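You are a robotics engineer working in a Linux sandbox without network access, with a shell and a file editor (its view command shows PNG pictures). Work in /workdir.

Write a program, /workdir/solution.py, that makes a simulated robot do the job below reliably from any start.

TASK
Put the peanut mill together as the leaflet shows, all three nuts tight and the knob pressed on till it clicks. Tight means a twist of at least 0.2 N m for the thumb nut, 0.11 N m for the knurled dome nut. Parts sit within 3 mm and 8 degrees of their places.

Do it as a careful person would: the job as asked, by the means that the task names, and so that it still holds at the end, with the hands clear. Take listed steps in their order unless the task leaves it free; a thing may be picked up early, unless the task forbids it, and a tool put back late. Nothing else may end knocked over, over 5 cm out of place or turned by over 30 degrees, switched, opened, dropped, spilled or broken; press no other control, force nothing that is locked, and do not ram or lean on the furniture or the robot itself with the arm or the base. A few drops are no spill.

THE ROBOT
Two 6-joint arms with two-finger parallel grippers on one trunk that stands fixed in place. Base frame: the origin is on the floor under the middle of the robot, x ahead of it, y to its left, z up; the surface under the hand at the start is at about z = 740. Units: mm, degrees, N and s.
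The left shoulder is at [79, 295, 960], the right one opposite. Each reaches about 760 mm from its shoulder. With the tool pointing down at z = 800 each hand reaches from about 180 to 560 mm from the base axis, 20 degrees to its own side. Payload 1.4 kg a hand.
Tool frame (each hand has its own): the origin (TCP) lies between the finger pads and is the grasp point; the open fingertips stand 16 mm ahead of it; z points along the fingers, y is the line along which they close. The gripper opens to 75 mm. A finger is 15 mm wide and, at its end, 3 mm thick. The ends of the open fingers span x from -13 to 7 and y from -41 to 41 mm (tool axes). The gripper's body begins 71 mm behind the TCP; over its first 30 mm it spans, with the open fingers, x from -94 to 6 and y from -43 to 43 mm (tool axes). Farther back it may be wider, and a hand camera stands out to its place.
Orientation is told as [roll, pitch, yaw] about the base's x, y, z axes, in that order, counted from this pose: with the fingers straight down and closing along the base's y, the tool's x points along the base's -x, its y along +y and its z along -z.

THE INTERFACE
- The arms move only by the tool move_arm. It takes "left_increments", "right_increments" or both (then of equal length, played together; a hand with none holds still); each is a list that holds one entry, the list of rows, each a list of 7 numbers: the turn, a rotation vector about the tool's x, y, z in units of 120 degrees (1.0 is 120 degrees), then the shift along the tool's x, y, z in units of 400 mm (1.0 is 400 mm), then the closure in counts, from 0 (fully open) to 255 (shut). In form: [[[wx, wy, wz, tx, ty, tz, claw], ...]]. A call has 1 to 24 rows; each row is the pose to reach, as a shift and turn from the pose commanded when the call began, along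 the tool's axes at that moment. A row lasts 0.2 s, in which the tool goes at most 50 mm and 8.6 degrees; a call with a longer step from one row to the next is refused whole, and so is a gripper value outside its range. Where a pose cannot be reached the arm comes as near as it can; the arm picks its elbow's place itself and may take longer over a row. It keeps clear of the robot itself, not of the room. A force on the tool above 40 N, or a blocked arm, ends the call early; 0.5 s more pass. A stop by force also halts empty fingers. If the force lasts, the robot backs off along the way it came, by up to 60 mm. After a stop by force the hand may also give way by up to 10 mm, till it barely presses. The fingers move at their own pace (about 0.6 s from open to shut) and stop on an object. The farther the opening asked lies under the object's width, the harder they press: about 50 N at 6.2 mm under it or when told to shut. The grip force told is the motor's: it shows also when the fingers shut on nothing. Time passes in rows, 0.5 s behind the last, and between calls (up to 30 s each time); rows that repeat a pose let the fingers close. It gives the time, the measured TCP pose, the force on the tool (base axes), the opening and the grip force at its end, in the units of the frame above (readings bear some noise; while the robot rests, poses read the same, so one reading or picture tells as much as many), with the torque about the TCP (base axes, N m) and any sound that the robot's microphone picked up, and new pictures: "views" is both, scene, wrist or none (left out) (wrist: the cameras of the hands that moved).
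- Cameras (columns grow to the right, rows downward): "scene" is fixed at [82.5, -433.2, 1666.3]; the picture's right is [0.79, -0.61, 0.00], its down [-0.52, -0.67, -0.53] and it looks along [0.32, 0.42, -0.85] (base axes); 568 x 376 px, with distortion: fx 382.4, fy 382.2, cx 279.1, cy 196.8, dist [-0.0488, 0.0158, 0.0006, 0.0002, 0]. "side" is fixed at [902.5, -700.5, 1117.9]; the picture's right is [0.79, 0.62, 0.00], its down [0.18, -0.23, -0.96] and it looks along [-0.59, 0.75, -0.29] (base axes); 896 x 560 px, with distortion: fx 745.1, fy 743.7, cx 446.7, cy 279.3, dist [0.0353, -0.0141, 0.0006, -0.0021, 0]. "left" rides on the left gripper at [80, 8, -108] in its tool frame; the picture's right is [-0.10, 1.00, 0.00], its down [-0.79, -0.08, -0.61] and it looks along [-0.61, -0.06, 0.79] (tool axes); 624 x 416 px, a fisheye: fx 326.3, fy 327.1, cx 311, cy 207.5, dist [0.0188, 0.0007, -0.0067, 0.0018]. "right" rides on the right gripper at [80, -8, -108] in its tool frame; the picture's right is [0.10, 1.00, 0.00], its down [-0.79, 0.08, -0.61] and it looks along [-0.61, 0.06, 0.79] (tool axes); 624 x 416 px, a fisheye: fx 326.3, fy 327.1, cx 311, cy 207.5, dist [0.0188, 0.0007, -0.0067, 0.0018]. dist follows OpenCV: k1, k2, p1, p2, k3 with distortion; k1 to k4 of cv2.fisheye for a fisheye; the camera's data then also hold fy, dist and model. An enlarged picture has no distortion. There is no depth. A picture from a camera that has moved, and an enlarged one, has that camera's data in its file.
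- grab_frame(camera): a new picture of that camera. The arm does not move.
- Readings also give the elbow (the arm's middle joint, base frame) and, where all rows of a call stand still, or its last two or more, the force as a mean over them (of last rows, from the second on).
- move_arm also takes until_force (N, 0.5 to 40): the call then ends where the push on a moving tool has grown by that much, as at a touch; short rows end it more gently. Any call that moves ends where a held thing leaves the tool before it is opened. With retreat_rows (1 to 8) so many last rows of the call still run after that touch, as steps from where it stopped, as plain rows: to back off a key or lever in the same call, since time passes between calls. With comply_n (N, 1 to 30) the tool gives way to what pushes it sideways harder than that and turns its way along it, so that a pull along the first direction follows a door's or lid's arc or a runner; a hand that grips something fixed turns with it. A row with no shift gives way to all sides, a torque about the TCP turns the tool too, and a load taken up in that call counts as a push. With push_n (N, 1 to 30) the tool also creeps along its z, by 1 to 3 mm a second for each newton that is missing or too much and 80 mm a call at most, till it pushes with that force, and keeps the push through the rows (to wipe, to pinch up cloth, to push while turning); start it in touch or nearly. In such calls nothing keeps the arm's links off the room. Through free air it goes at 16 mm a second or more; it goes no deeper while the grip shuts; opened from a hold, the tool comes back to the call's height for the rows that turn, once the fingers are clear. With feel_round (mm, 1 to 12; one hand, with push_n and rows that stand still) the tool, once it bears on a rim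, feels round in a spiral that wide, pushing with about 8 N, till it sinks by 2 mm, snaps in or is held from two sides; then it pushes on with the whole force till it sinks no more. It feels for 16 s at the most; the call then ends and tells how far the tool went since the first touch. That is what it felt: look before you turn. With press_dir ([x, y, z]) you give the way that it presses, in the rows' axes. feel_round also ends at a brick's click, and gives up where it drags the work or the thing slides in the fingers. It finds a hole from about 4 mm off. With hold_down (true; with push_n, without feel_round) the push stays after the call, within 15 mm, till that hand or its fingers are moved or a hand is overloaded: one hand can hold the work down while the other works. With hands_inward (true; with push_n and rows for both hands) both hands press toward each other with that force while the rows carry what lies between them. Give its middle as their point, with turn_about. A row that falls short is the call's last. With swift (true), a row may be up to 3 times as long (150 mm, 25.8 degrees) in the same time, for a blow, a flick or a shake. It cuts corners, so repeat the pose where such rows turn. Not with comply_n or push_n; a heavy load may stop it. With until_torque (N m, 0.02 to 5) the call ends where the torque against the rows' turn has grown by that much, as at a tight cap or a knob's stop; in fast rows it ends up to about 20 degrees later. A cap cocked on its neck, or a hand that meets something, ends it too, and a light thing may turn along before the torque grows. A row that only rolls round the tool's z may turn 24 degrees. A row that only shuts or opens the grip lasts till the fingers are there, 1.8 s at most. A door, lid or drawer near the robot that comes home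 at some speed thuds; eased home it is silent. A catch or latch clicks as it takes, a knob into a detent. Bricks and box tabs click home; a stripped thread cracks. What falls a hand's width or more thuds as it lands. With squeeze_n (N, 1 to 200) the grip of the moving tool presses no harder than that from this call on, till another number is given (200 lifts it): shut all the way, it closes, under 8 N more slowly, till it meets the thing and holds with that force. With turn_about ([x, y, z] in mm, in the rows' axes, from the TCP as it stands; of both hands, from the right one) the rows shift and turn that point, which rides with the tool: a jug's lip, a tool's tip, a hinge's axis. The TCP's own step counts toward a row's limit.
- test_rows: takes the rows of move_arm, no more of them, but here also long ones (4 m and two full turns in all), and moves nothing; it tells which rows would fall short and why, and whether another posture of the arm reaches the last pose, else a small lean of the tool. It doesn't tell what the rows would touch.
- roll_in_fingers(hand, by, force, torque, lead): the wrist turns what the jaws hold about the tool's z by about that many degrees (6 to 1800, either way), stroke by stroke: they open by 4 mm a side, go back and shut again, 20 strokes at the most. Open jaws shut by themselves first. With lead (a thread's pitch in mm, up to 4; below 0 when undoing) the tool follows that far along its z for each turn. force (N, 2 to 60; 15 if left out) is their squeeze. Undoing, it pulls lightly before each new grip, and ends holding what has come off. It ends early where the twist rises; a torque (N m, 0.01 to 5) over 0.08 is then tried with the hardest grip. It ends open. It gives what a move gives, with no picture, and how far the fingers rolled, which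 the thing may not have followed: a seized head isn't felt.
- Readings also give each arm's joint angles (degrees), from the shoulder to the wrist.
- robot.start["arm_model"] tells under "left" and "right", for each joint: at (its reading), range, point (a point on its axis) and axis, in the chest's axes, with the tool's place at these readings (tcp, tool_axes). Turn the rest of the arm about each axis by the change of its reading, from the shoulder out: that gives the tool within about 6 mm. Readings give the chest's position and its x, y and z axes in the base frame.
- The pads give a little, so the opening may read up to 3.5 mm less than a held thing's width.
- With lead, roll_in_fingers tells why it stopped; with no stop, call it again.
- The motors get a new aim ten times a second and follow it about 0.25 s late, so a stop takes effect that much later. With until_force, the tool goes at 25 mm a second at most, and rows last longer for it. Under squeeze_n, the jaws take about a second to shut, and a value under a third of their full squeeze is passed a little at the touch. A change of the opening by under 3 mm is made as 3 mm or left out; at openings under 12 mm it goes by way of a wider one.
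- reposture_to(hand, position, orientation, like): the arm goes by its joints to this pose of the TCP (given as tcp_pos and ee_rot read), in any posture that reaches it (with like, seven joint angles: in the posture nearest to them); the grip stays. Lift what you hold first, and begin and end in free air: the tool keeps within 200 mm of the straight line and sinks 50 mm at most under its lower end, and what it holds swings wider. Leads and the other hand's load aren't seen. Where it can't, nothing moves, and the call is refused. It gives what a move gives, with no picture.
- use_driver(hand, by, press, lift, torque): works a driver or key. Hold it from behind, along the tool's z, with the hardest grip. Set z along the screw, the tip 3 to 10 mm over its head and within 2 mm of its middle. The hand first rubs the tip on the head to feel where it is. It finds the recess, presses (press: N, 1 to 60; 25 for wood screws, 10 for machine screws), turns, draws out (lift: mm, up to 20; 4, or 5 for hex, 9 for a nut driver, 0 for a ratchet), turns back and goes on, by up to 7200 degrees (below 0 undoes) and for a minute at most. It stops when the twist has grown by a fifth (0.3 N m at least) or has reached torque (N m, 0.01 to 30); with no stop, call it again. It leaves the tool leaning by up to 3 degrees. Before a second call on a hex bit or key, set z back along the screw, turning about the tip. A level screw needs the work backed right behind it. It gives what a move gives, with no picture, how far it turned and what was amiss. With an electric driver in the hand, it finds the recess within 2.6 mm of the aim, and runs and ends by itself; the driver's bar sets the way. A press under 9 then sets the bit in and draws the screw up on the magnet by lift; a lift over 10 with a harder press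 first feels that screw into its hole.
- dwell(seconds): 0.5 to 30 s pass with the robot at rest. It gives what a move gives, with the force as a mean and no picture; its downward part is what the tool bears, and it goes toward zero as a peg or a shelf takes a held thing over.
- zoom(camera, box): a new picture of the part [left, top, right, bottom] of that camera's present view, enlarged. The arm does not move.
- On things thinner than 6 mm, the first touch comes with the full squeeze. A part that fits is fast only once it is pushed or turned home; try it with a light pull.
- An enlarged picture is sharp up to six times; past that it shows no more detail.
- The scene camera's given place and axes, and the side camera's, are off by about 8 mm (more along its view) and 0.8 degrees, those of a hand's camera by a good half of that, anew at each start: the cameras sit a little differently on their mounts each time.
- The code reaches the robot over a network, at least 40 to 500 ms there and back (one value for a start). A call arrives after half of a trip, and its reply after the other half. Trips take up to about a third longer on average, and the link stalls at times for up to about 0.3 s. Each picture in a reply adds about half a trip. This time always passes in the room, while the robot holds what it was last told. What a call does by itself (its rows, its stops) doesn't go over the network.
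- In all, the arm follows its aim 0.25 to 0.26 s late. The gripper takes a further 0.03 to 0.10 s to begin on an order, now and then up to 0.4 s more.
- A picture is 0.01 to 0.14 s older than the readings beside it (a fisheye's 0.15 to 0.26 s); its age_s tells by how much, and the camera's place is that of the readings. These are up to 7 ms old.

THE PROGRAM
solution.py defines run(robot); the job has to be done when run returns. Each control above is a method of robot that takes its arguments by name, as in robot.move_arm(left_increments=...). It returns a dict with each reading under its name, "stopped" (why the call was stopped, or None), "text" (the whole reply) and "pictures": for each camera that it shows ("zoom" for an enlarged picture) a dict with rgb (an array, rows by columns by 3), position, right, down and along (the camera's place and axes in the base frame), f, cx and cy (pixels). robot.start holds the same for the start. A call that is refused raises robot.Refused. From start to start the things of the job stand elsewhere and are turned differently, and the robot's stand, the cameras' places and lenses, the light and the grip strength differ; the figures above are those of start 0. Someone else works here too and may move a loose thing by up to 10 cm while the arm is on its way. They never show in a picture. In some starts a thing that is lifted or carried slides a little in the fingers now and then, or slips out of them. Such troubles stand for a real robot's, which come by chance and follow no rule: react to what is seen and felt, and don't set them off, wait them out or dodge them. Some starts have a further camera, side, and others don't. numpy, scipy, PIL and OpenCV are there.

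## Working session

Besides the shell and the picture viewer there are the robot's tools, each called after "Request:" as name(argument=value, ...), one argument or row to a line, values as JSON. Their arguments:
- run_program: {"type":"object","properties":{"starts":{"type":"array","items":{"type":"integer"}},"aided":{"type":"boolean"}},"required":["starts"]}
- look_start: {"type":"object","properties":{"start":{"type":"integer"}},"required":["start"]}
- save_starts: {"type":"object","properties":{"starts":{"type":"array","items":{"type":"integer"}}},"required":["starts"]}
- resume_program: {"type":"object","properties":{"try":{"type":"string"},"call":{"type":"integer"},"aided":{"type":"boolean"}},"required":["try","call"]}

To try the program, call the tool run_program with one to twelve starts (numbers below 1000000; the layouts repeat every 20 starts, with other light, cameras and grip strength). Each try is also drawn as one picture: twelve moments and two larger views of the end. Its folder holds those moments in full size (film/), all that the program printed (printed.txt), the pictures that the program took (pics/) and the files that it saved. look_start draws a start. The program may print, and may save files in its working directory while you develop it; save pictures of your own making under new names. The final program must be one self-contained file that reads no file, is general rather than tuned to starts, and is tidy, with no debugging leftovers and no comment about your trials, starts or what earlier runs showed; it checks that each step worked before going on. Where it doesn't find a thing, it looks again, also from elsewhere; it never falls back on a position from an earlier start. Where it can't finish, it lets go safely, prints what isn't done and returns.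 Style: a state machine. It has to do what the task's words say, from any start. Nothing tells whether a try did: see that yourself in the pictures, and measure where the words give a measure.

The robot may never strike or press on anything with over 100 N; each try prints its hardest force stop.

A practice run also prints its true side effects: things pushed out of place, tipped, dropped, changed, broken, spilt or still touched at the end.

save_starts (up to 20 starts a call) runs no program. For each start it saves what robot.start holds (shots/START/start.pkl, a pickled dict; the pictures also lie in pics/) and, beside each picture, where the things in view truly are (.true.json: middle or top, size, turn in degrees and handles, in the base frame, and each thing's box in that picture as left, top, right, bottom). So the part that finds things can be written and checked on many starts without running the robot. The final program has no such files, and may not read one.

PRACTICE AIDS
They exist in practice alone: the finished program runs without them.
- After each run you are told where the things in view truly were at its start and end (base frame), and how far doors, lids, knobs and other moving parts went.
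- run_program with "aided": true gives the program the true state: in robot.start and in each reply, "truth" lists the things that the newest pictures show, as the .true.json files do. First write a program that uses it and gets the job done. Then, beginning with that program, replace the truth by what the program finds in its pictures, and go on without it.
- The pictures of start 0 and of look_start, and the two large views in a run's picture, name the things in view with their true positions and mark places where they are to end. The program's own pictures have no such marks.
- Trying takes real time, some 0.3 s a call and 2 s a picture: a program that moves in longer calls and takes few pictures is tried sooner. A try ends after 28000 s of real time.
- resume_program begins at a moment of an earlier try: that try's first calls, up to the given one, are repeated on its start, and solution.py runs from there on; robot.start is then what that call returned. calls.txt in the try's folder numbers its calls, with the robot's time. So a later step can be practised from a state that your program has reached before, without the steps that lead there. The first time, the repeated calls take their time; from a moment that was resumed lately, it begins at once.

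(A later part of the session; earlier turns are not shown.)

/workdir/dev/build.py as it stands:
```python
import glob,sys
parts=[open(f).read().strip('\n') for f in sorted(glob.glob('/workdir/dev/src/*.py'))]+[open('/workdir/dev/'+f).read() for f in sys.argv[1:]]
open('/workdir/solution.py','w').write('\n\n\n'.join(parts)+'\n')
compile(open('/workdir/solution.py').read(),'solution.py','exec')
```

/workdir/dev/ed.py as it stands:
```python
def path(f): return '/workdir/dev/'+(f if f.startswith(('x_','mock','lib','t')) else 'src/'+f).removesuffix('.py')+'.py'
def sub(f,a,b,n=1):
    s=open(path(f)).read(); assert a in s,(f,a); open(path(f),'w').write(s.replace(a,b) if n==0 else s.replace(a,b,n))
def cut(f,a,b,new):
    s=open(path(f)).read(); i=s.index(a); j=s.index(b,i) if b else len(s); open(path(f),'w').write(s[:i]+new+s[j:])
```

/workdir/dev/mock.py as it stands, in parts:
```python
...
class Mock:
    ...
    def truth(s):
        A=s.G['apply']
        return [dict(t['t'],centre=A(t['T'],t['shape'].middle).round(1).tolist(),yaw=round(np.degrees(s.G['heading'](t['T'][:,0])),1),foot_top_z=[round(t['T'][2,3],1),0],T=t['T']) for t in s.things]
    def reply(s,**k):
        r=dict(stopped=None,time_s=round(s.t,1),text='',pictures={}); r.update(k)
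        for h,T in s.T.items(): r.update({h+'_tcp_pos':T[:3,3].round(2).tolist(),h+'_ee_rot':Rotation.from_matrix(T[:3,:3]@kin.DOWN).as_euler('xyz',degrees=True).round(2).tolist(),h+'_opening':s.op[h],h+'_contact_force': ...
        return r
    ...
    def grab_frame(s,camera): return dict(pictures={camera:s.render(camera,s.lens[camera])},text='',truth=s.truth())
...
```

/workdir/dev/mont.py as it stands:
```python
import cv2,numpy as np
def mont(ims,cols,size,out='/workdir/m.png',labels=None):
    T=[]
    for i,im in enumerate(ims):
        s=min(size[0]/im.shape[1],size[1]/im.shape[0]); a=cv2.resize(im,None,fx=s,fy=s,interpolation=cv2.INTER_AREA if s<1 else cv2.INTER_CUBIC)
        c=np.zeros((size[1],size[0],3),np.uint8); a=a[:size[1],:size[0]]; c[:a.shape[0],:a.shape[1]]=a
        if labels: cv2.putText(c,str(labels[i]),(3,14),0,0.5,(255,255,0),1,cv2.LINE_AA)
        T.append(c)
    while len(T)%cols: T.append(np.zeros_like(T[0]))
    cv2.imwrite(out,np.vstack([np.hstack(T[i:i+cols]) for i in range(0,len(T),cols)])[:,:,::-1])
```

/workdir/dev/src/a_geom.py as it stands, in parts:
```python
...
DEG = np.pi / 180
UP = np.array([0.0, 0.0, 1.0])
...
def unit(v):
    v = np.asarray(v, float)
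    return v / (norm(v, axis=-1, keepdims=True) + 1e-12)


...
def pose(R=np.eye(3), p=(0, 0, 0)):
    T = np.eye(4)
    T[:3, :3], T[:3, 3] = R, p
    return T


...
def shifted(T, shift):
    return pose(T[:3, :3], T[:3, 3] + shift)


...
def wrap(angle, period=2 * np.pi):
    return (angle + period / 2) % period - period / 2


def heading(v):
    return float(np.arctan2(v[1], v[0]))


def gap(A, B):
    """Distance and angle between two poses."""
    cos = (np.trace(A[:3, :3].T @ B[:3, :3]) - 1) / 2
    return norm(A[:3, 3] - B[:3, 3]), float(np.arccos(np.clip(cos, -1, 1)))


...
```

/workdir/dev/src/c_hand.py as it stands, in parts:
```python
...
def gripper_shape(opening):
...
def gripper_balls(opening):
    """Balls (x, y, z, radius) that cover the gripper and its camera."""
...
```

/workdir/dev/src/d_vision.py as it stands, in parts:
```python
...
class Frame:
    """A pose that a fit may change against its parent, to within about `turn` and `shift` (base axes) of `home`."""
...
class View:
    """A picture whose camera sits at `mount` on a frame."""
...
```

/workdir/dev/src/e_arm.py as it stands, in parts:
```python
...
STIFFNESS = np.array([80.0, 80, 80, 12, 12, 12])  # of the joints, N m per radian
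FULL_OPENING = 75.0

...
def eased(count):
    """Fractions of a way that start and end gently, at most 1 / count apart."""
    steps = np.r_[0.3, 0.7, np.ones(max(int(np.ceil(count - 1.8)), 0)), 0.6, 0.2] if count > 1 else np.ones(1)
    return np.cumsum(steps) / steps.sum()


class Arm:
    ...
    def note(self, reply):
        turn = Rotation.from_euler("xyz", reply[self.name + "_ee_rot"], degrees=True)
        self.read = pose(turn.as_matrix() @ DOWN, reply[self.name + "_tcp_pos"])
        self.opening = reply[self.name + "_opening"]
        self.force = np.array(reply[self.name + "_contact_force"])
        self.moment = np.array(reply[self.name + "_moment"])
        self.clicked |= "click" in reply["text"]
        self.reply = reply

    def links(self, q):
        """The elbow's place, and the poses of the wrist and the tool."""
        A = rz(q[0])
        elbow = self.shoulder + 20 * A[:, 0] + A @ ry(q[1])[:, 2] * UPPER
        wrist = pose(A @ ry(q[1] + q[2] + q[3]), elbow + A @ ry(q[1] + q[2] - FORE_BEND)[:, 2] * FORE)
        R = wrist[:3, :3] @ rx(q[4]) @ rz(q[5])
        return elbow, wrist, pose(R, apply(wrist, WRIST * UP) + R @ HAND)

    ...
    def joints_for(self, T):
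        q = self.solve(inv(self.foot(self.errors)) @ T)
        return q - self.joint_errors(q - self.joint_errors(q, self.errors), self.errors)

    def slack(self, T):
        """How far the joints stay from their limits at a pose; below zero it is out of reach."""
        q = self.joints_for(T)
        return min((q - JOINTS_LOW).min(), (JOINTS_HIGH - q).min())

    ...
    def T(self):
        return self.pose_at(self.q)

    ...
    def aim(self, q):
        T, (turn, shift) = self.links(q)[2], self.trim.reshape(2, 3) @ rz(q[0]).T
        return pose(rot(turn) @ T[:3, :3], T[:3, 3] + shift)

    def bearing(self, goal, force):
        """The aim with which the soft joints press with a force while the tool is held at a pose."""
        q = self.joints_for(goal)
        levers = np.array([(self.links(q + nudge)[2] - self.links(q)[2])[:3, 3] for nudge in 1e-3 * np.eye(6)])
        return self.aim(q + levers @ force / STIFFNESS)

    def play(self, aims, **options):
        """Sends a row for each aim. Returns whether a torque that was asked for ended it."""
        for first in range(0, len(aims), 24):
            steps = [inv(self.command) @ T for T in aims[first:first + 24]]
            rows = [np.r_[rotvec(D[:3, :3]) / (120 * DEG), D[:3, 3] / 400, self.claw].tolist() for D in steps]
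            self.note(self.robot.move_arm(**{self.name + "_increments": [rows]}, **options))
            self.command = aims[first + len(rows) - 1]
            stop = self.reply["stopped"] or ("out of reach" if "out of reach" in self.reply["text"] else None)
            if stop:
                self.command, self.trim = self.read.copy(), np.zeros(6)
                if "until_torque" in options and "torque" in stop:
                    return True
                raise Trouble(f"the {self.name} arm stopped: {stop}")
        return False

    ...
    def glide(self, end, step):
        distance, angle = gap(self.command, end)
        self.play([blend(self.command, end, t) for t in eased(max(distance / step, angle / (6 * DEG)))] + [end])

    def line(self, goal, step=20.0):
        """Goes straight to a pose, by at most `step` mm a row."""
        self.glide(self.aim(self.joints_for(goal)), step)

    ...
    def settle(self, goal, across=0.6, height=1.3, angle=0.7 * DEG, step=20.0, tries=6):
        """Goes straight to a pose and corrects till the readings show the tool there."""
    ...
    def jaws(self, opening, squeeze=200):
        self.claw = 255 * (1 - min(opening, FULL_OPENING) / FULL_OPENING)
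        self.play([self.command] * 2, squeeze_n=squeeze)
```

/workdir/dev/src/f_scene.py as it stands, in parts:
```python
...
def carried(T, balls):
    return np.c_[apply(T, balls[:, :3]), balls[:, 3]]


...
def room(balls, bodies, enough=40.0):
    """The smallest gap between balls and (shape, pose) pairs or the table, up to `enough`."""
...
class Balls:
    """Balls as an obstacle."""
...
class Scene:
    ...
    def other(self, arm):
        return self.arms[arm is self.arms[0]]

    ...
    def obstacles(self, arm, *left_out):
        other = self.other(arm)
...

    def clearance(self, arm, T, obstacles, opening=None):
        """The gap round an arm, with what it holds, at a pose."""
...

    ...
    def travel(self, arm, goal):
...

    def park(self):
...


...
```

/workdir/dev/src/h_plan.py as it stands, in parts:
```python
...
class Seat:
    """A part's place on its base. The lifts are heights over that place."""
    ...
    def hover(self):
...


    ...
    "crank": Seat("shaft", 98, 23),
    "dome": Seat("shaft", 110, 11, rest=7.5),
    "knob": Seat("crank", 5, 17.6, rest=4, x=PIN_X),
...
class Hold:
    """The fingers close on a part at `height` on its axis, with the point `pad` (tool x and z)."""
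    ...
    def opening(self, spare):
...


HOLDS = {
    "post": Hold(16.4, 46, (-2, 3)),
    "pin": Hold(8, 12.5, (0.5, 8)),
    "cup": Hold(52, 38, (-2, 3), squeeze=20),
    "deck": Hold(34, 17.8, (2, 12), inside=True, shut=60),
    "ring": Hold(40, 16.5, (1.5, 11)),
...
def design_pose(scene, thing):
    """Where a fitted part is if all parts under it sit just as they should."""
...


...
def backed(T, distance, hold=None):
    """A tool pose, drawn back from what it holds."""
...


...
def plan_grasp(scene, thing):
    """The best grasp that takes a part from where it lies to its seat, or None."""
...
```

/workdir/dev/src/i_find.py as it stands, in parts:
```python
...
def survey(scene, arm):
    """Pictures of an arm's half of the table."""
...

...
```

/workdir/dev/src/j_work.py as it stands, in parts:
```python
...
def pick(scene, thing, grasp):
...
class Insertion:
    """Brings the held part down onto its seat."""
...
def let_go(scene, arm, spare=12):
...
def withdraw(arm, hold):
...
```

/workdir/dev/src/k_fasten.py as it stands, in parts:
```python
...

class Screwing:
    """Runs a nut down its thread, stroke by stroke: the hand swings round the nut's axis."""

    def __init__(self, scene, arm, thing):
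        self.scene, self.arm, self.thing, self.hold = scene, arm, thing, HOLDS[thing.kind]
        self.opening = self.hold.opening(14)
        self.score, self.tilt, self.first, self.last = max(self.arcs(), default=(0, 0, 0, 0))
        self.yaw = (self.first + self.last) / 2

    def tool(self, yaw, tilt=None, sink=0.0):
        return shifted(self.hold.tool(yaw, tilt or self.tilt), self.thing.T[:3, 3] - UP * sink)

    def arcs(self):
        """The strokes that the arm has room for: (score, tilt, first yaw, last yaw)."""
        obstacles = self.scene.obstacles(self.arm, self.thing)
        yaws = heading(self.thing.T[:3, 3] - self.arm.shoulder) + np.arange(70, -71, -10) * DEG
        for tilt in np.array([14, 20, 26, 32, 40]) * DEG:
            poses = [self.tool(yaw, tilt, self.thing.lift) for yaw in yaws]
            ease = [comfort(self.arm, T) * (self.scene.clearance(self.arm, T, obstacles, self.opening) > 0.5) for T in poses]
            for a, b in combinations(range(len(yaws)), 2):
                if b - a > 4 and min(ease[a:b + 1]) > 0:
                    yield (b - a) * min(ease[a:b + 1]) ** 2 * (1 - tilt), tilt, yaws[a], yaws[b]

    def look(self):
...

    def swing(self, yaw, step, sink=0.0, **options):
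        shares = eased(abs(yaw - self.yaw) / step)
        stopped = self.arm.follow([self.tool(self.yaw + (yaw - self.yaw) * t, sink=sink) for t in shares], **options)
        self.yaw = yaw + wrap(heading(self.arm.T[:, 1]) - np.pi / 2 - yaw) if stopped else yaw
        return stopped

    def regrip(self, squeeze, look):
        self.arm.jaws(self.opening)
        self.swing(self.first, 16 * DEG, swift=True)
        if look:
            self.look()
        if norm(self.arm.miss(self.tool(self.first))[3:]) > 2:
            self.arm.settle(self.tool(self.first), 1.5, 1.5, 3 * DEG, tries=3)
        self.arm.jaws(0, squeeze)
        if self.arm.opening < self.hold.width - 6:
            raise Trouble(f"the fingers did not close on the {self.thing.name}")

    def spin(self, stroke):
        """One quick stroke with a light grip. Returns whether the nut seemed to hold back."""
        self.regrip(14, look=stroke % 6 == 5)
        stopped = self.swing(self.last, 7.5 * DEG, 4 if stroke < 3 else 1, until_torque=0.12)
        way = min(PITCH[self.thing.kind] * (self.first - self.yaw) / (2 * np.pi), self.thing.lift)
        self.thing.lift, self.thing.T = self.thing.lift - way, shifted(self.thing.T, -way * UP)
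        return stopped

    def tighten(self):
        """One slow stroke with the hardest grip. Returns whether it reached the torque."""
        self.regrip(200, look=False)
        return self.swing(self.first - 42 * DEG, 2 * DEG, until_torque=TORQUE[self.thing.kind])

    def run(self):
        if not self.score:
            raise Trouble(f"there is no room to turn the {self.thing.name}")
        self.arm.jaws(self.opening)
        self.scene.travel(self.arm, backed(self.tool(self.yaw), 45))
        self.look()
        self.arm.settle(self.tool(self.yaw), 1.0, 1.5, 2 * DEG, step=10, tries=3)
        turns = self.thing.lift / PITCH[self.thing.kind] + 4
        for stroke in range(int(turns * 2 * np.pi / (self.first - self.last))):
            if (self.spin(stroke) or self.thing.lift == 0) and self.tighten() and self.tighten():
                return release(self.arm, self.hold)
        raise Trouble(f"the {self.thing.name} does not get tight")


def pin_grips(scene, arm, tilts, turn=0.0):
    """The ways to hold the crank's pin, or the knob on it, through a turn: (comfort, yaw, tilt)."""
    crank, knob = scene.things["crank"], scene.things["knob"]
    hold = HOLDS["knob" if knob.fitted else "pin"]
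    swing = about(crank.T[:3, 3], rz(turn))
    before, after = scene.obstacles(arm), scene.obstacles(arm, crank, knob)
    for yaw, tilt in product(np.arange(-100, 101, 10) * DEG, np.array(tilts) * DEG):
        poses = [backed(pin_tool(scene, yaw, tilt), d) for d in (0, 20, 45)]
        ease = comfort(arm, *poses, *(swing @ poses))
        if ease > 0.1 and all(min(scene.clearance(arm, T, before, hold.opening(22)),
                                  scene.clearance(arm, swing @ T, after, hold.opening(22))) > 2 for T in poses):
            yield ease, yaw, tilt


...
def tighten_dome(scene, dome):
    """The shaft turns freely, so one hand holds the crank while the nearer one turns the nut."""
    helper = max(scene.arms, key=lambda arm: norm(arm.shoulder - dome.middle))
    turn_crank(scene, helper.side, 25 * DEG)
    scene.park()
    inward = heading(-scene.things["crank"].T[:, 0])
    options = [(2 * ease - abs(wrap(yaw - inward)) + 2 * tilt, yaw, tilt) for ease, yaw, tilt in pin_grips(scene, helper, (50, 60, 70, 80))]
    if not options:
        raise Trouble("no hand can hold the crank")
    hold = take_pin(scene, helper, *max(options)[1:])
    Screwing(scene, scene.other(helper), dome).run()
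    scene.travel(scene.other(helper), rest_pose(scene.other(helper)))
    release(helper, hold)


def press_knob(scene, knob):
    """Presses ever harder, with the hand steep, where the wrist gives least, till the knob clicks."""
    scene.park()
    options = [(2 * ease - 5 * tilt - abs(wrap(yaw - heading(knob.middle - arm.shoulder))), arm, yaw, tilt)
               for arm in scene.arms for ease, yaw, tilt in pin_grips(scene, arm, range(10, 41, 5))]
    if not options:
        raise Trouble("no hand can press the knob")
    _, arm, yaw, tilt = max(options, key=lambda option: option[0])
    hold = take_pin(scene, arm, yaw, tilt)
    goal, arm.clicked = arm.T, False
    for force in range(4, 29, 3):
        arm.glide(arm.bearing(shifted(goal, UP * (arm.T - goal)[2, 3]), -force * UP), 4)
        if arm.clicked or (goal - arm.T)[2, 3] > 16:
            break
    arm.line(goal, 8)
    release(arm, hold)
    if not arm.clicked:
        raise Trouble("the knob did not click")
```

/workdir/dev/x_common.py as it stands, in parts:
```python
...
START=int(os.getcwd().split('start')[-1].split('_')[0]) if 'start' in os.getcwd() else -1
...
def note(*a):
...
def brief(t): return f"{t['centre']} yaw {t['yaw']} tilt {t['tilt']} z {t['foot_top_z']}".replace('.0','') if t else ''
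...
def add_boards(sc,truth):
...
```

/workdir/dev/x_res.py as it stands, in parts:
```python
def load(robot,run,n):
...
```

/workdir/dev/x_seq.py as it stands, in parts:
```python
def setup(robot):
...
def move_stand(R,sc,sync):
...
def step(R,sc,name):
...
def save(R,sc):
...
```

```bash
cd /workdir/runs; cut -c1-110 014_start6/printed.txt; grep -n "stroke 2[2-4]" -B1 016_start1/calls.log | cut -c1-150; cd ../dev; cat > t15.py <<'E'
from lib import *
L=pickle.load(open('/workdir/runs/005_start13/log.pkl','rb'))
ims=[]
for l in L:
    if l['kind']=='pic' and any(k in l['tag'] for k in('shaft','mill crank')) and l['f']>500: ims.append(cv2.resize(l['rgb'][::-1,::-1],(600,600))); print(l['tag'])
cv2.imwrite('/workdir/m.png',np.hstack(ims[:3])[...,::-1])
E
python3 t15.py; ls ../runs/016_start1/*crank*.jpg ../runs/016_start1/*dome*.jpg | paste -s
```

```text
right nut tilt 20 arc 87 -33
18 343 stop after 9 lift -0.2 [ 0.    0.06 -0.06] [840.0, 855.0]
tq 0.3 True hand 8.5 nut -88.0 -97.0 -0.02 [-0.2, -0.9, 0.1] -76.0 0 127.0 ['stopped in row 10 (right hand): t
tq 0.3 True hand 2.3 nut -97.0 -99.0 -0.07 [0.1, 0.2, 0.5] -76.0 0 127.0 ['stopped in row 5 (right hand): the 
left nut tilt 20 arc 21 -99
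17 457 stop after 118 lift -0.3 [ 0.06  0.01 -0.04] [840.0, 855.0]
tq 0.2 True hand 8.6 nut 129.0 120.0 0.0 [0.6, 0.0, -0.1] -76.0 0 127.0 ['stopped in row 9 (left hand): the to
tq 0.3 True hand 4.9 nut 120.0 116.0 -0.05 [0.9, -0.5, 0.2] -76.0 0 127.0 ['stopped in row 7 (left hand): the 
tq 0.3 True hand 2.7 nut 116.0 114.0 -0.03 [0.6, 0.1, 1.0] -76.0 0 127.0 ['stopped in row 5 (left hand): the t
tq 0.45 True hand 6.1 nut 114.0 108.0 0.0 [0.5, -0.8, 0.4] -76.0 0 127.0 ['stopped in row 8 (left hand): the t
tq 0.6 True hand 17.4 nut 108.0 93.0 -0.12 [1.0, 0.2, -0.1] -76.0 0 127.0 ['stopped in row 18 (left hand): the
    self.play([blend(self.command, end, t) for t in eased(max(distance / step, angle / (6 * DEG)))] + [end])
    ~~~~~~~~~^^^^^^^^^^^^^^^^^^^^^^^^^^^^^^^^^^^^^^^^^^^^^^^^^^^^^^^^^^^^^^^^^^^^^^^^^^^^^^^^^^^^^^^^^^^^^^^
  File "solution.py", line 1614, in logged
    r=f(*a,**k); g(r,*a,**k); return r
  File "solution.py", line 771, in play
    raise Trouble(f"the {self.name} arm stopped: {stop}")
<run_path>.Trouble: the left arm stopped: stopped in row 6 (left hand): the force on the tool passed its limit

270-503 812.3 l screw>regrip>jaws 2 squeeze_n=10 [426.1, 75.5, 951.9] [-5.6, -41.1, 16.9] F [-0.3, 0.3, -0.1] M [-0.03, 0.02, -0.02] 22.8 12.5  
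271:# 503 stroke 22 lift 8.0 [433, 83, 931] yaw 48 tilt 1 z [922, 940] | [464, 69, 920] yaw -24 tilt 1 z [908, 933]
--
276-508 824.2 l screw>regrip>jaws 2 squeeze_n=10 [426.4, 76.1, 952.3] [-5.6, -41.1, 17.0] F [0.6, -0.5, 0.6] M [-0.03, 0.05, 0.01] 23.2 11.3  
277:# 508 stroke 23 lift 7.8 [433, 83, 931] yaw -39 tilt 1 z [922, 940] | [463, 69, 920] yaw -24 tilt 1 z [908, 933]
--
282-513 835.6 l screw>regrip>jaws 2 squeeze_n=10 [425.9, 75.9, 952.5] [-5.5, -41.2, 16.6] F [-0.9, 1.5, -0.2] M [-0.03, -0.02, -0.04] 23.2 14.6  
283:# 513 stroke 24 lift 7.6 [432, 83, 931] yaw -121 tilt 1 z [921, 940] | [463, 69, 920] yaw -24 tilt 1 z [908, 933]
burr shaft
burr shaft
burr shaft
mill crank
mill crank
mill crank
../runs/016_start1/0288_pre_crank.jpg	../runs/016_start1/0301_crank.jpg	../runs/016_start1/0305_crank.jpg	../runs/016_start1/0308_crank.jpg	../runs/016_start1/0320_crank.jpg	../runs/016_start1/0325_seated_crank.jpg	../runs/016_start1/0330_pre_dome.jpg	../runs/016_start1/0345_dome.jpg	../runs/016_start1/0351_dome.jpg	../runs/016_start1/0357_dome.jpg	../runs/016_start1/0362_seated_dome.jpg
```

```bash
cd /workdir/dev; cp ../m.png /tmp/a.png; python3 - <<'E'
import cv2,numpy as np
a=cv2.resize(cv2.imread('/tmp/a.png'),(1248,416)); b=cv2.imread('/workdir/runs/016_start1/0308_crank.jpg'); c=cv2.imread('/workdir/runs/016_start1/0351_dome.jpg')
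cv2.imwrite('/workdir/m.png',np.vstack([a,b[200:560],c[200:]]))
E
```

```text
(no output)
```

View /workdir/m.png

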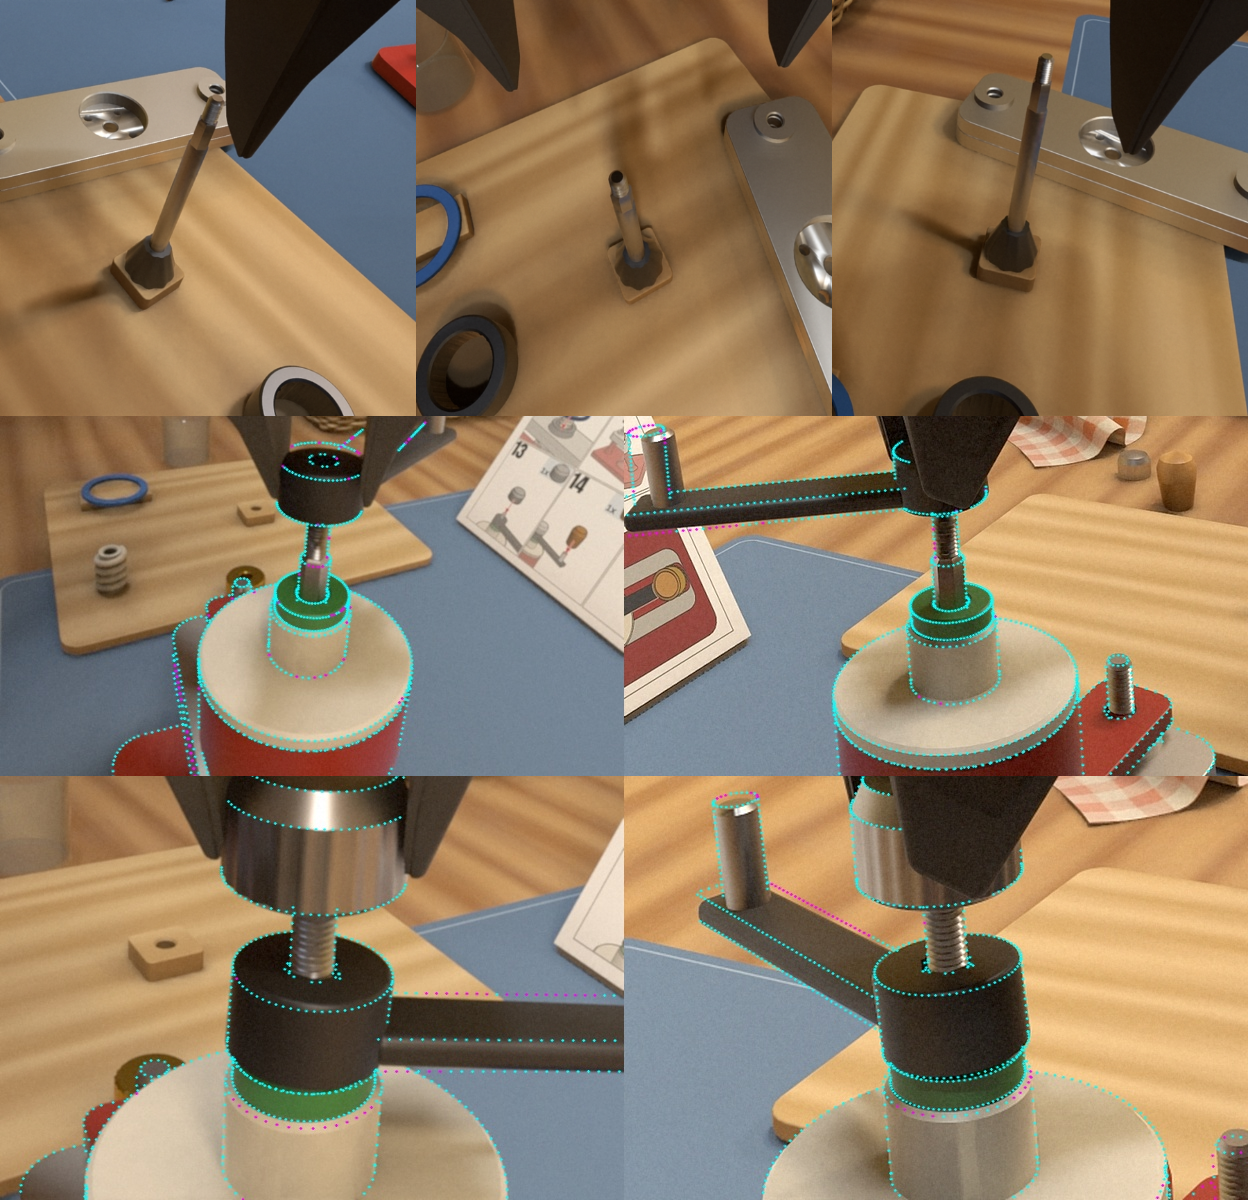

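```bash
cd /workdir/dev
cat > x_res2.py <<'E'
def yaws(R,a):
    fresh=any(t['name']=='burr shaft' for t in a.reply.get('truth') or [])
    d,s,c=(R.truth[n]['yaw'] for n in('dome','shaft','crank')); return f"{d:.0f}/{(d-s+180)%360-180:.0f}{'' if fresh else '?'}/{(s-c)%60:.0f}/{100*a.moment[2]:.0f}"
def stroke(R,S,F=0,step=6,arc=60):
    a=S.arm; S.regrip(200,False); out=[]
    if F: a.glide(a.bearing(S.tool(S.first),-F*UP),5)
    for y in S.first-np.arange(step,arc+1,step)*DEG:
        a.play([a.bearing(S.tool(v),-F*UP) for v in [*np.linspace(y+step*DEG,y,step//2+1)[1:],y,y]]); out.append(yaws(R,a)); S.yaw=y
    if F: a.line(S.tool(y),8)
    print(F,*out,[e for e in R.extra if 'heard' in e])
def run(robot):
  try:
   if START==1:
    R,sc=load(robot,'016_start1',369); L,Rt=sc.arms; R.n=512
    for a in sc.arms: a.clicked=False; a.bias=np.eye(4)
    if not MOCK: Rt.note(robot.start); L.note(robot.start); L.command=L.read.copy()
    else: HOLDS['dome'].width=6
    d=sc.things['dome']; d.lift=1.4; d.T=design_pose(sc,d)
    S=Screwing(sc,L,d); S.tilt,S.first,S.last,S.yaw=40*DEG,10*DEG,-80*DEG,10*DEG; S.look(); R.grab_frame(camera='right')
    for F in(0,0,0,0): stroke(R,S,F)
    for F in(6,6,12,12): stroke(R,S,F,10)
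    g=Rt.T
    for f in(4,8):
        Rt.glide(Rt.bearing(g,-f*UP),5); print('pin',f,Rt.force,R.truth['crank']['tilt']); stroke(R,S,0,10); stroke(R,S,0,10)
   else:
    R,sc,sync=setup(robot); add_boards(sc,R.truth); move_stand(R,sc,sync); L,Rt=sc.arms
    for n in('deck','shaft'): step(R,sc,n)
    sc.park(); sh=sc.things['shaft']; T=shifted(Hold(8,55,(-2,3)).tool(-55*DEG,65*DEG),sh.T[:3,3]); t=sc.things['dome']; g=plan_grasp(sc,t)
    pick(sc,t,g); hover(sc,g); I=Insertion(sc,g); I.run(); t.lift=I.lift; let_go(sc,Rt); withdraw(Rt,None); t.fitted=True; print(t.lift,brief(R.truth['dome']))
    L.jaws(40); sc.travel(L,backed(T,50)); L.settle(T); L.jaws(0); save(R,sc)
    if MOCK: HOLDS['dome'].width=6
    S=Screwing(sc,Rt,t); print(S.tilt/DEG,S.first/DEG,S.last/DEG); sc.travel(Rt,backed(S.tool(S.yaw),45)); S.look(); Rt.settle(S.tool(S.yaw))
    for i in range(34):
        if S.spin(i) and R.truth['dome']['foot_top_z'][0]-R.truth['shaft']['foot_top_z'][0]<112.5: break
    print(i,R.n,yaws(R,Rt),brief(R.truth['dome'])); save(R,sc)
    for tq in(.08,.1,.12,.15,.18,.2,.25,.3,.35,.4,.5,.6,.7,.9):
        S.regrip(200,False); r=S.swing(S.first-21*DEG,1*DEG,until_torque=tq); print(tq,r,yaws(R,Rt),[e for e in R.extra if 'heard' in e],end='; ')
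  except Exception: print(''.join(traceback.format_exc().splitlines(True)[-5:]))
E
python3 build.py x_common.py x_seq.py x_res.py x_res2.py && python3 mock.py 1 6 2>&1 | cut -c1-200 | uniq | tail -22
```

```text
MOCK unreachable right [427.85 -27.47 948.6 ]
MOCK unreachable right [428.16 -27.28 948.77]
MOCK unreachable right [428.48 -27.09 948.95]
MOCK unreachable right [428.8  -26.9  949.13]
MOCK unreachable right [429.13 -26.71 949.31]
MOCK unreachable right [429.46 -26.51 949.5 ]
MOCK unreachable right [429.8  -26.31 949.69]
MOCK unreachable right [430.15 -26.11 949.89]
MOCK unreachable right [430.5  -25.9  950.08]
MOCK unreachable right [430.86 -25.69 950.29]
MOCK unreachable right [431.22 -25.48 950.49]
MOCK unreachable right [431.59 -25.26 950.7 ]
MOCK unreachable right [431.97 -25.04 950.92]
MOCK unreachable right [432.35 -24.82 951.13]
MOCK unreachable right [432.74 -24.6  951.36]
MOCK unreachable right [433.13 -24.37 951.58]
MOCK unreachable right [433.53 -24.14 951.81]
MOCK unreachable right [433.93 -23.91 952.04]
MOCK unreachable right [434.34 -23.68 952.27]
MOCK unreachable right [434.58 -23.54 952.41]
MOCK unreachable right [434.66 -23.49 952.46]
0.9 False -64/60?/49/0 []; mock 6 sim 643 pics 32 cpu 8
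```

```bash
cd /workdir/dev; python3 - <<'E'
from ed import *
sub('x_res2',"Hold(8,55,(-2,3)).tool(-55*DEG,65*DEG)","Hold(8,48,(-2,6)).tool(-42*DEG,82*DEG)")
sub('x_res2',"    L.jaws(40); sc.travel(L,backed(T,50))","    sc.park(); S=Screwing(sc,Rt,t); S.tilt,S.first,S.last,S.yaw=40*DEG,95*DEG,15*DEG,50*DEG; print(L.slack(T),sc.clearance(L,backed(T,20),sc.obstacles(L),40))\n    L.jaws(40); sc.travel(L,backed(T,50))")
sub('x_res2',"S=Screwing(sc,Rt,t); print(S.tilt/DEG,S.first/DEG,S.last/DEG); sc.travel(Rt,backed(S.tool(S.yaw),45))","print([(round(Rt.slack(S.tool(y)),2),room(carried(S.tool(y),gripper_balls(38)),[(Balls(carried(L.T,gripper_balls(8))),np.eye(4))])) for y in(S.first,S.last)]); sc.travel(Rt,backed(S.tool(S.yaw),60))")
E
python3 build.py x_common.py x_seq.py x_res.py x_res2.py && python3 mock.py 1 6 2>&1 | cut -c1-140 | uniq | tail -22
```

```text
    r=getattr(s.r,k)(**kw); s.n+=1; s.take(r)
  File "/workdir/dev/mock.py", line 33, in move_arm
    if d>50*f or np.degrees(a)>8.6*f or not 0<=r[6]<=255: raise s.Refused(f'step {d} {np.degrees(a)} {r[6]}')
                                                          ^^^^^^^^^^^^^^^^^^^^^^^^^^^^^^^^^^^^^^^^^^^^^^^^^^^
Mock.Refused: step 303.12304037678666 22.44128385485415 187.00000000000003

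mock 1 sim 2 pics 2 cpu 1
deck 43 69.4 lift -0.0 True [430, -25, 822] yaw -94.1 tilt 0 z [810, 0]
shaft 71 113.4 lift 0.0 True [430, -25, 870.5] yaw -124.1 tilt 0 z [810, 0]
5.500000000261707 [430, -25, 942.1] yaw -64.1 tilt 0 z [934.5, 0]
0.1134131804902001 18.275388064176347
[(0.52, 14.116480776266386), (1.0, -2.052128134671679)]
33 246 16/-180?/9/0 [430, -24.9, 916.1] yaw 15.9 tilt 0 z [908.5, 0]
0.08 False 16/-180?/9/0 []; 0.1 False 16/-180?/9/0 []; 0.12 False 16/-180?/9/0 []; 0.15 False 16/-180?/9/0 []; 0.18 False 16/-180?/9/0 []; 0
```

```bash
cd /workdir/dev; python3 - <<'E'
from ed import *
sub('x_res2',"40*DEG,95*DEG,15*DEG,50*DEG","40*DEG,105*DEG,35*DEG,70*DEG")
sub('x_res2',"range(34)","range(42)")
sub('x_res2',"    else: HOLDS['dome'].width=6\n    d=sc.things['dome']; d.lift=1.4; d.T=design_pose(sc,d)\n    S=Screwing(sc,L,d); S.tilt,S.first,S.last,S.yaw=40*DEG,10*DEG,-80*DEG,10*DEG;","    else: HOLDS['dome'].width=0\n    d=sc.things['dome']; d.lift=1.4; d.T=design_pose(sc,d)\n    S=Screwing(sc,L,d); S.tilt,S.first,S.last,S.yaw=40*DEG,10*DEG,-80*DEG,10*DEG; L.line(S.tool(S.yaw));")
E
python3 build.py x_common.py x_seq.py x_res.py x_res2.py && python3 mock.py 1 2>&1 | cut -c1-100 | uniq | tail -3; grep "^51[12] " ../runs/016_start1/calls.log | cut -c1-150
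```

```text
pin 8 [0. 0. 0.] 0
0 143/-91?/19/0 143/-91?/19/0 143/-91?/19/0 143/-91?/19/0 143/-91?/19/0 143/-91?/19/0 []
mock 1 sim 265 pics 2 cpu 1
511 833.1 l regrip>swing>follow 8 swift=True [425.6, 76.4, 952.0] [-5.3, -41.2, 16.6] F [-1.3, 1.7, -0.4] M [-0.01, -0.02, -0.08] 38.0 0.0  
```

Request:
resume_program(
  try="016_start1",
  call=512,
  aided=true,
)

```text
start 1: the program ran to its end; ended at 1083 s after 142 calls; force stops 0; side effects: pm dome is still touched; pm crank is still touched; picture: runs/020_start1/film.png
truly, at the start (base frame, mm): mill stand middle [482.0, 93.0, 798.0], turned -134.0 degrees; catch cup middle [508.0, 520.0, 767.0], turned -15.0 degrees; mill deck middle [610.0, 375.0, 761.0], turned -90.0 degrees; burr ring middle [478.0, 342.0, 759.0], turned -108.0 degrees; burr shaft middle [530.0, 370.0, 809.0], turned -90.0 degrees; feed auger middle [405.0, 315.0, 764.0], turned 28.0 degrees; seal ring middle [425.0, 437.0, 760.0], turned -90.0 degrees; mill hopper middle [607.0, -225.0, 774.0], turned -90.0 degrees; hopper lid middle [488.0, -186.0, 761.0], turned -132.0 degrees; crank spacer middle [405.0, -205.0, 760.0], turned -90.0 degrees; mill crank middle [418.0, -283.0, 760.0], turned 41.0 degrees; thumb nut middle [487.0, 276.0, 756.0], turned 169.0 degrees; thumb nut middle [376.0, -136.0, 756.0], turned 78.0 degrees; knurled dome nut middle [607.0, -409.0, 749.0], turned 89.0 degrees; crank knob middle [558.0, -368.0, 759.0], turned -44.0 degrees; burr board middle [510.0, 375.0, 749.0], turned -90.0 degrees
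truly, at the end (base frame, mm): mill stand middle [431.0, 81.0, 798.0], turned -96.0 degrees; catch cup middle [508.0, 520.0, 767.0], turned -15.0 degrees; mill deck middle [431.0, 82.0, 822.0], turned -96.0 degrees; burr ring middle [432.0, 82.0, 830.0], turned 175.0 degrees; burr shaft middle [432.0, 82.0, 871.0], turned -140.0 degrees; feed auger middle [405.0, 315.0, 764.0], turned 29.0 degrees; seal ring middle [425.0, 437.0, 760.0], turned -90.0 degrees; mill hopper middle [431.0, 82.0, 860.0], turned -96.0 degrees; hopper lid middle [432.0, 82.0, 891.0], turned -95.0 degrees; crank spacer middle [432.0, 82.0, 906.0], turned -25.0 degrees; mill crank middle [463.0, 67.0, 918.0], turned -25.0 degrees; thumb nut middle [487.0, 276.0, 756.0], turned 169.0 degrees; thumb nut middle [376.0, -136.0, 756.0], turned 78.0 degrees; knurled dome nut middle [432.0, 82.0, 930.0], turned -150.0 degrees; crank knob middle [558.0, -368.0, 759.0], turned -44.0 degrees; peanut mill leaflet middle [801.0, 101.0, 873.0], turned -91.0 degrees
0 -126/86/52/6 -132/80/52/7 -138/74/52/5 -144/68/52/7 -150/62/52/2 -156/56/52/8 -162/50/52/1 -168/45/51/5 -174/39/51/12 180/34/50/8 []
0 177/30/51/6 171/24/51/6 165/19/50/6 159/13/50/7 153/9/48/12 147/6/45/11 141/4/41/11 135/2/37/10 129/2/31/11 123/2/25/6 []
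0 102/2/4/5 96/2/58/6 90/2/52/2 84/2/46/5 78/1/41/11 72/0/36/13 67/1/30/8 60/1/23/4 54/0/18/0 48/1/11/2 []
0 40/0/4/3 34/0/58/3 28/0/52/1 22/0/46/13 17/1/40/13 11/0/35/10 5/0/29/9 -1/0/23/4 -8/0/16/1 -14/0/10/3 []
6 -24/0/0/5 -34/0/50/4 -43/-1/42/15 -53/-3/34/9 -64/-4/24/7 -74/-3/13/0 []
6 -87/-3/59/6 -97/-4/50/5 -107/-4/41/12 -117/-5/32/11 -127/-5/22/9 -137/-5/12/6 []
12 -148/-5/1/8 -158/-5/51/10 -167/-5/42/16 -177/-8/35/15 172/-8/24/6 162/-8/14/7 []
12 149/-8/1/7 139/-7/50/14 129/-8/41/16 119/-10/33/15 109/-10/23/8 99/-10/13/6 []
pin 4 [-1.8 -1.8  3.2] 0
0 86/-10/0/2 76/-10/50/8 67/-10/41/12 57/-10/31/12 46/-10/20/2 36/-10/10/5 []
0 25/-10/59/4 16/-10/50/8 6/-10/40/11 -4/-10/30/8 -15/-10/19/1 -25/-10/9/-1 []
pin 8 [ 0.7 -0.2  6.8] 1
0 -40/-10/55/9 -49/-10/46/13 -59/-10/36/10 -69/-10/26/6 -79/-10/16/3 -89/-10/6/0 []
0 -100/-10/55/9 -110/-10/45/16 -120/-10/35/12 -130/-10/25/4 -140/-10/15/3 -150/-10/5/4 []
```

Request:
run_program(
  starts=[6],
  aided=true,
)

```text
start 6: the program ran to its end; ended at 812 s after 404 calls; force stops 0; side effects: pm shaft is still touched; pm dome is still touched; picture: runs/021_start6/film.png
truly, at the start (base frame, mm): mill stand middle [478.0, -16.0, 798.0], turned -19.0 degrees; catch cup middle [605.0, 452.0, 767.0], turned 5.0 degrees; mill deck middle [610.0, 275.0, 761.0], turned -90.0 degrees; burr ring middle [525.0, 203.0, 759.0], turned -90.0 degrees; burr shaft middle [530.0, 270.0, 809.0], turned -90.0 degrees; feed auger middle [459.0, 169.0, 764.0], turned 172.0 degrees; seal ring middle [425.0, 337.0, 760.0], turned -90.0 degrees; mill hopper middle [638.0, -362.0, 774.0], turned 120.0 degrees; hopper lid middle [487.0, -278.0, 761.0], turned 127.0 degrees; crank spacer middle [405.0, -305.0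, 760.0], turned -90.0 degrees; mill crank middle [436.0, -415.0, 760.0], turned 127.0 degrees; thumb nut middle [484.0, 259.0, 756.0], turned 172.0 degrees; thumb nut middle [415.0, -250.0, 756.0], turned -90.0 degrees; knurled dome nut middle [528.0, -414.0, 758.0], turned -116.0 degrees; crank knob middle [596.0, -486.0, 759.0], turned -167.0 degrees; crank board middle [510.0, -325.0, 749.0], turned -90.0 degrees
truly, at the end (base frame, mm): mill stand middle [420.0, -34.0, 798.0], turned -81.0 degrees; catch cup middle [605.0, 452.0, 767.0], turned 5.0 degrees; mill deck middle [420.0, -33.0, 822.0], turned -81.0 degrees; burr ring middle [525.0, 203.0, 759.0], turned -90.0 degrees; burr shaft middle [421.0, -34.0, 871.0], turned 48.0 degrees; feed auger middle [459.0, 169.0, 764.0], turned 172.0 degrees; seal ring middle [425.0, 337.0, 760.0], turned -90.0 degrees; mill hopper middle [638.0, -362.0, 774.0], turned 120.0 degrees; hopper lid middle [487.0, -278.0, 761.0], turned 127.0 degrees; crank spacer middle [405.0, -305.0, 760.0], turned -90.0 degrees; mill crank middle [436.0, -415.0, 760.0], turned 127.0 degrees; thumb nut middle [484.0, 259.0, 756.0], turned 172.0 degrees; thumb nut middle [415.0, -250.0, 756.0], turned -90.0 degrees; knurled dome nut middle [422.0, -36.0, 930.0], turned 117.0 degrees; crank knob middle [596.0, -486.0, 759.0], turned -167.0 degrees; crank board middle [510.0, -325.0, 749.0], turned -90.0 degrees
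deck 122 205.1 lift 2.6 True [420, -33, 822] yaw -81 tilt 0 z [810, 834]
shaft 170 273.0 lift 1.3 True [419, -33, 870] yaw -136 tilt 0 z [810, 931]
7.652960424185494 [419, -34, 936] yaw -67 tilt 0 z [927, 945]
0.05666328960574529 5.566733972518785
[(0.36, 18.098560308075434), (0.95, 2.931958353762699)]
31 346 -64/82/27/-1 [421, -32, 930] yaw -64 tilt 1 z [921, 940]
0.08 True -65/81/27/-11 []; 0.1 True -65/81/27/-7 []; 0.12 True -66/81/26/-3 []; 0.15 True -68/80/25/-9 []; 0.18 True -77/75/21/-5 []; 0.2 True -84/69/20/-5 []; 0.25 False -104/69/0/11 []; 0.3 False -124/69/40/13 []; 0.35 False -143/69/21/13 []; 0.4 False -163/69/1/8 []; 0.5 False 177/69/41/9 []; 0.6 False 157/69/21/18 []; 0.7 False 137/69/1/10 []; 0.9 False 117/69/41/16 [];
```

```bash
cd /workdir/dev
python3 - <<'E'
from ed import *
sub('e_arm','self.clicked |= "click" in reply["text"]','self.clicked |= "snap" in reply["text"] or "click" in reply["text"]')
sub('h_plan','"dome": Seat("shaft", 110, 11, rest=7.5),','"dome": Seat("shaft", 111.2, 9.8, rest=6.3),')
cut('e_arm','    def bearing(','    def play(','''    def bearing(self, goal, force):
        """The aim with which the soft joints press straight down with a force while the tool is held at a pose."""
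        q = self.joints_for(goal)
        levers = np.array([(self.links(q + nudge)[2] - self.links(q)[2])[2, 3] for nudge in 1e-3 * np.eye(6)])
        return self.aim(q - levers * force / STIFFNESS)

    def strength(self, goal):
        """The hardest such press before the arm counts as blocked."""
        return 20 * GIVE / gap(self.bearing(goal, 20), self.links(self.joints_for(goal))[2])[0]

''')
sub('e_arm','FULL_OPENING = 75.0','GIVE = 98.0  # how far an aim may lie beyond the tool\nFULL_OPENING = 75.0')
cut('k_fasten','PITCH = ','    def tool(','''
class Screwing:
    """Runs a thumb nut down its thread, stroke by stroke: the hand swings round the nut's axis."""

    PITCH = 1.25
    TORQUE = 0.36  # N m, safely over the 0.2 that count as tight

    def __init__(self, scene, arm, thing):
        self.scene, self.arm, self.thing, self.hold = scene, arm, thing, HOLDS[thing.kind]
        self.opening = self.hold.opening(14)
        self.score, self.tilt, self.first, self.last = max(self.arcs(), default=(0, 0, 0, 0))
        self.yaw = (self.first + self.last) / 2

''')
cut('k_fasten','    def swing(','    def regrip(','''    def swing(self, yaw, step, force=0.0, **options):
        yaws = self.yaw + (yaw - self.yaw) * eased(abs(yaw - self.yaw) / step)
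        stopped = self.arm.play([self.arm.bearing(self.tool(a), force) for a in yaws], **options)
        self.yaw = yaw + wrap(heading(self.arm.T[:, 1]) - np.pi / 2 - yaw) if stopped else yaw
        return stopped

''')
sub('k_fasten','7.5 * DEG, 4 if stroke < 3 else 1, until_torque=0.12)','7.5 * DEG, 1.0 if stroke < 3 else 0.3, until_torque=0.12)')
sub('k_fasten','PITCH[self.thing.kind]','self.PITCH',0)
cut('k_fasten','    def tighten(','    def run(','''    def wrench(self):
        """One slow stroke with the hardest grip. Returns whether it reached the torque."""
        self.regrip(200, look=False)
        return self.swing(self.first - 36 * DEG, 1.7 * DEG, until_torque=self.TORQUE)

    def tighten(self):
        return self.wrench() and self.wrench()

''')
sub('k_fasten',' and self.tighten() and self.tighten():',' and self.tighten():')
sub('k_fasten','if b - a > 4 and','if b - a > 5 and')
sub('k_fasten','''def pin_grips(''','''class DomeScrewing(Screwing):
    """The crank's small hexagon slips at about 0.1 N m, so the hand also leans on the nut to brake the shaft."""

    PITCH = 1.0
    TORQUE = 0.14  # N m, over the 0.11 that count as tight
    LIMIT = 0.24

    def wrench(self, torque=TORQUE):
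        self.regrip(200, look=False)
        force = min(24, *(self.arm.strength(self.tool(yaw)) for yaw in (self.first, self.first - 60 * DEG)))
        self.arm.glide(self.arm.bearing(self.tool(self.yaw), force), 6)
        reached = self.swing(self.first - 60 * DEG, 2.8 * DEG, force, until_torque=torque)
        if not reached:
            self.arm.line(self.tool(self.yaw), 8)
        return reached

    def tighten(self):
        if not self.wrench():
            return False
        for _ in range(3):
            self.wrench(self.LIMIT)
        return True


def pin_grips(''')
sub('k_fasten','    Screwing(scene, scene.other(helper), dome).run()','    DomeScrewing(scene, scene.other(helper), dome).run()')
cut('k_fasten','    for force in range(4, 29, 3):','    arm.line(goal, 8)','''    for force in range(6, 31, 3):
        here = shifted(goal, UP * (arm.T - goal)[2, 3])
        if force < arm.strength(here):
            arm.glide(arm.bearing(here, force), 4)
        else:
            way = (arm.bearing(here, 20) - arm.bearing(here, 12))[:3, 3]
            arm.play([arm.command] * 8, push_n=force, press_dir=unit(way @ arm.command[:3, :3]).tolist())
        if arm.clicked or (goal - arm.T)[2, 3] > 24:
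            break
''')
sub('k_fasten','    arm.line(goal, 8)','    arm.line(shifted(goal, 2 * UP), 8)')
E
cat >> lib.py <<'E'
def load_survey(n):
    D=pickle.load(open(f'/workdir/runs/018_start{n}/survey.pkl','rb'))
    def un(d):
        v=View(d['pic'],Frame(d['T']),d['mount']); v.hands=[(gripper_shape(75),v.frame),(gripper_shape(75),Frame(d['other']))]; return v
    for k in list(D):
        if k in('left','right'): D[k]=[un(d) for d in D[k]]
        elif k[0]=='first': D[k]=un(D[k])
    return D
SURVEYS=[20,22,23,25,27,28,29,30,32,33,38,39]
def sheet(ims,cols,scale=1,flip=True):
    ims=[cv2.resize(np.ascontiguousarray(i[::-1,::-1] if flip else i),None,fx=scale,fy=scale,interpolation=cv2.INTER_AREA) for i in ims]
    H,W=max(i.shape[0] for i in ims),max(i.shape[1] for i in ims); ims=[cv2.copyMakeBorder(i,0,H-i.shape[0],0,W-i.shape[1],0) for i in ims]; ims+=[0*ims[0]]*(-len(ims)%cols)
    cv2.imwrite('/workdir/m.png',np.vstack([np.hstack(ims[i:i+cols]) for i in range(0,len(ims),cols)])[...,::-1])
E
cat > t15.py <<'E'
from lib import *
D=load_survey(22); E=load_survey(23)
sheet([v.rgb for v in D['left']+E['right']],3,0.75)
E
python3 t15.py
```

```text
(no output)
```

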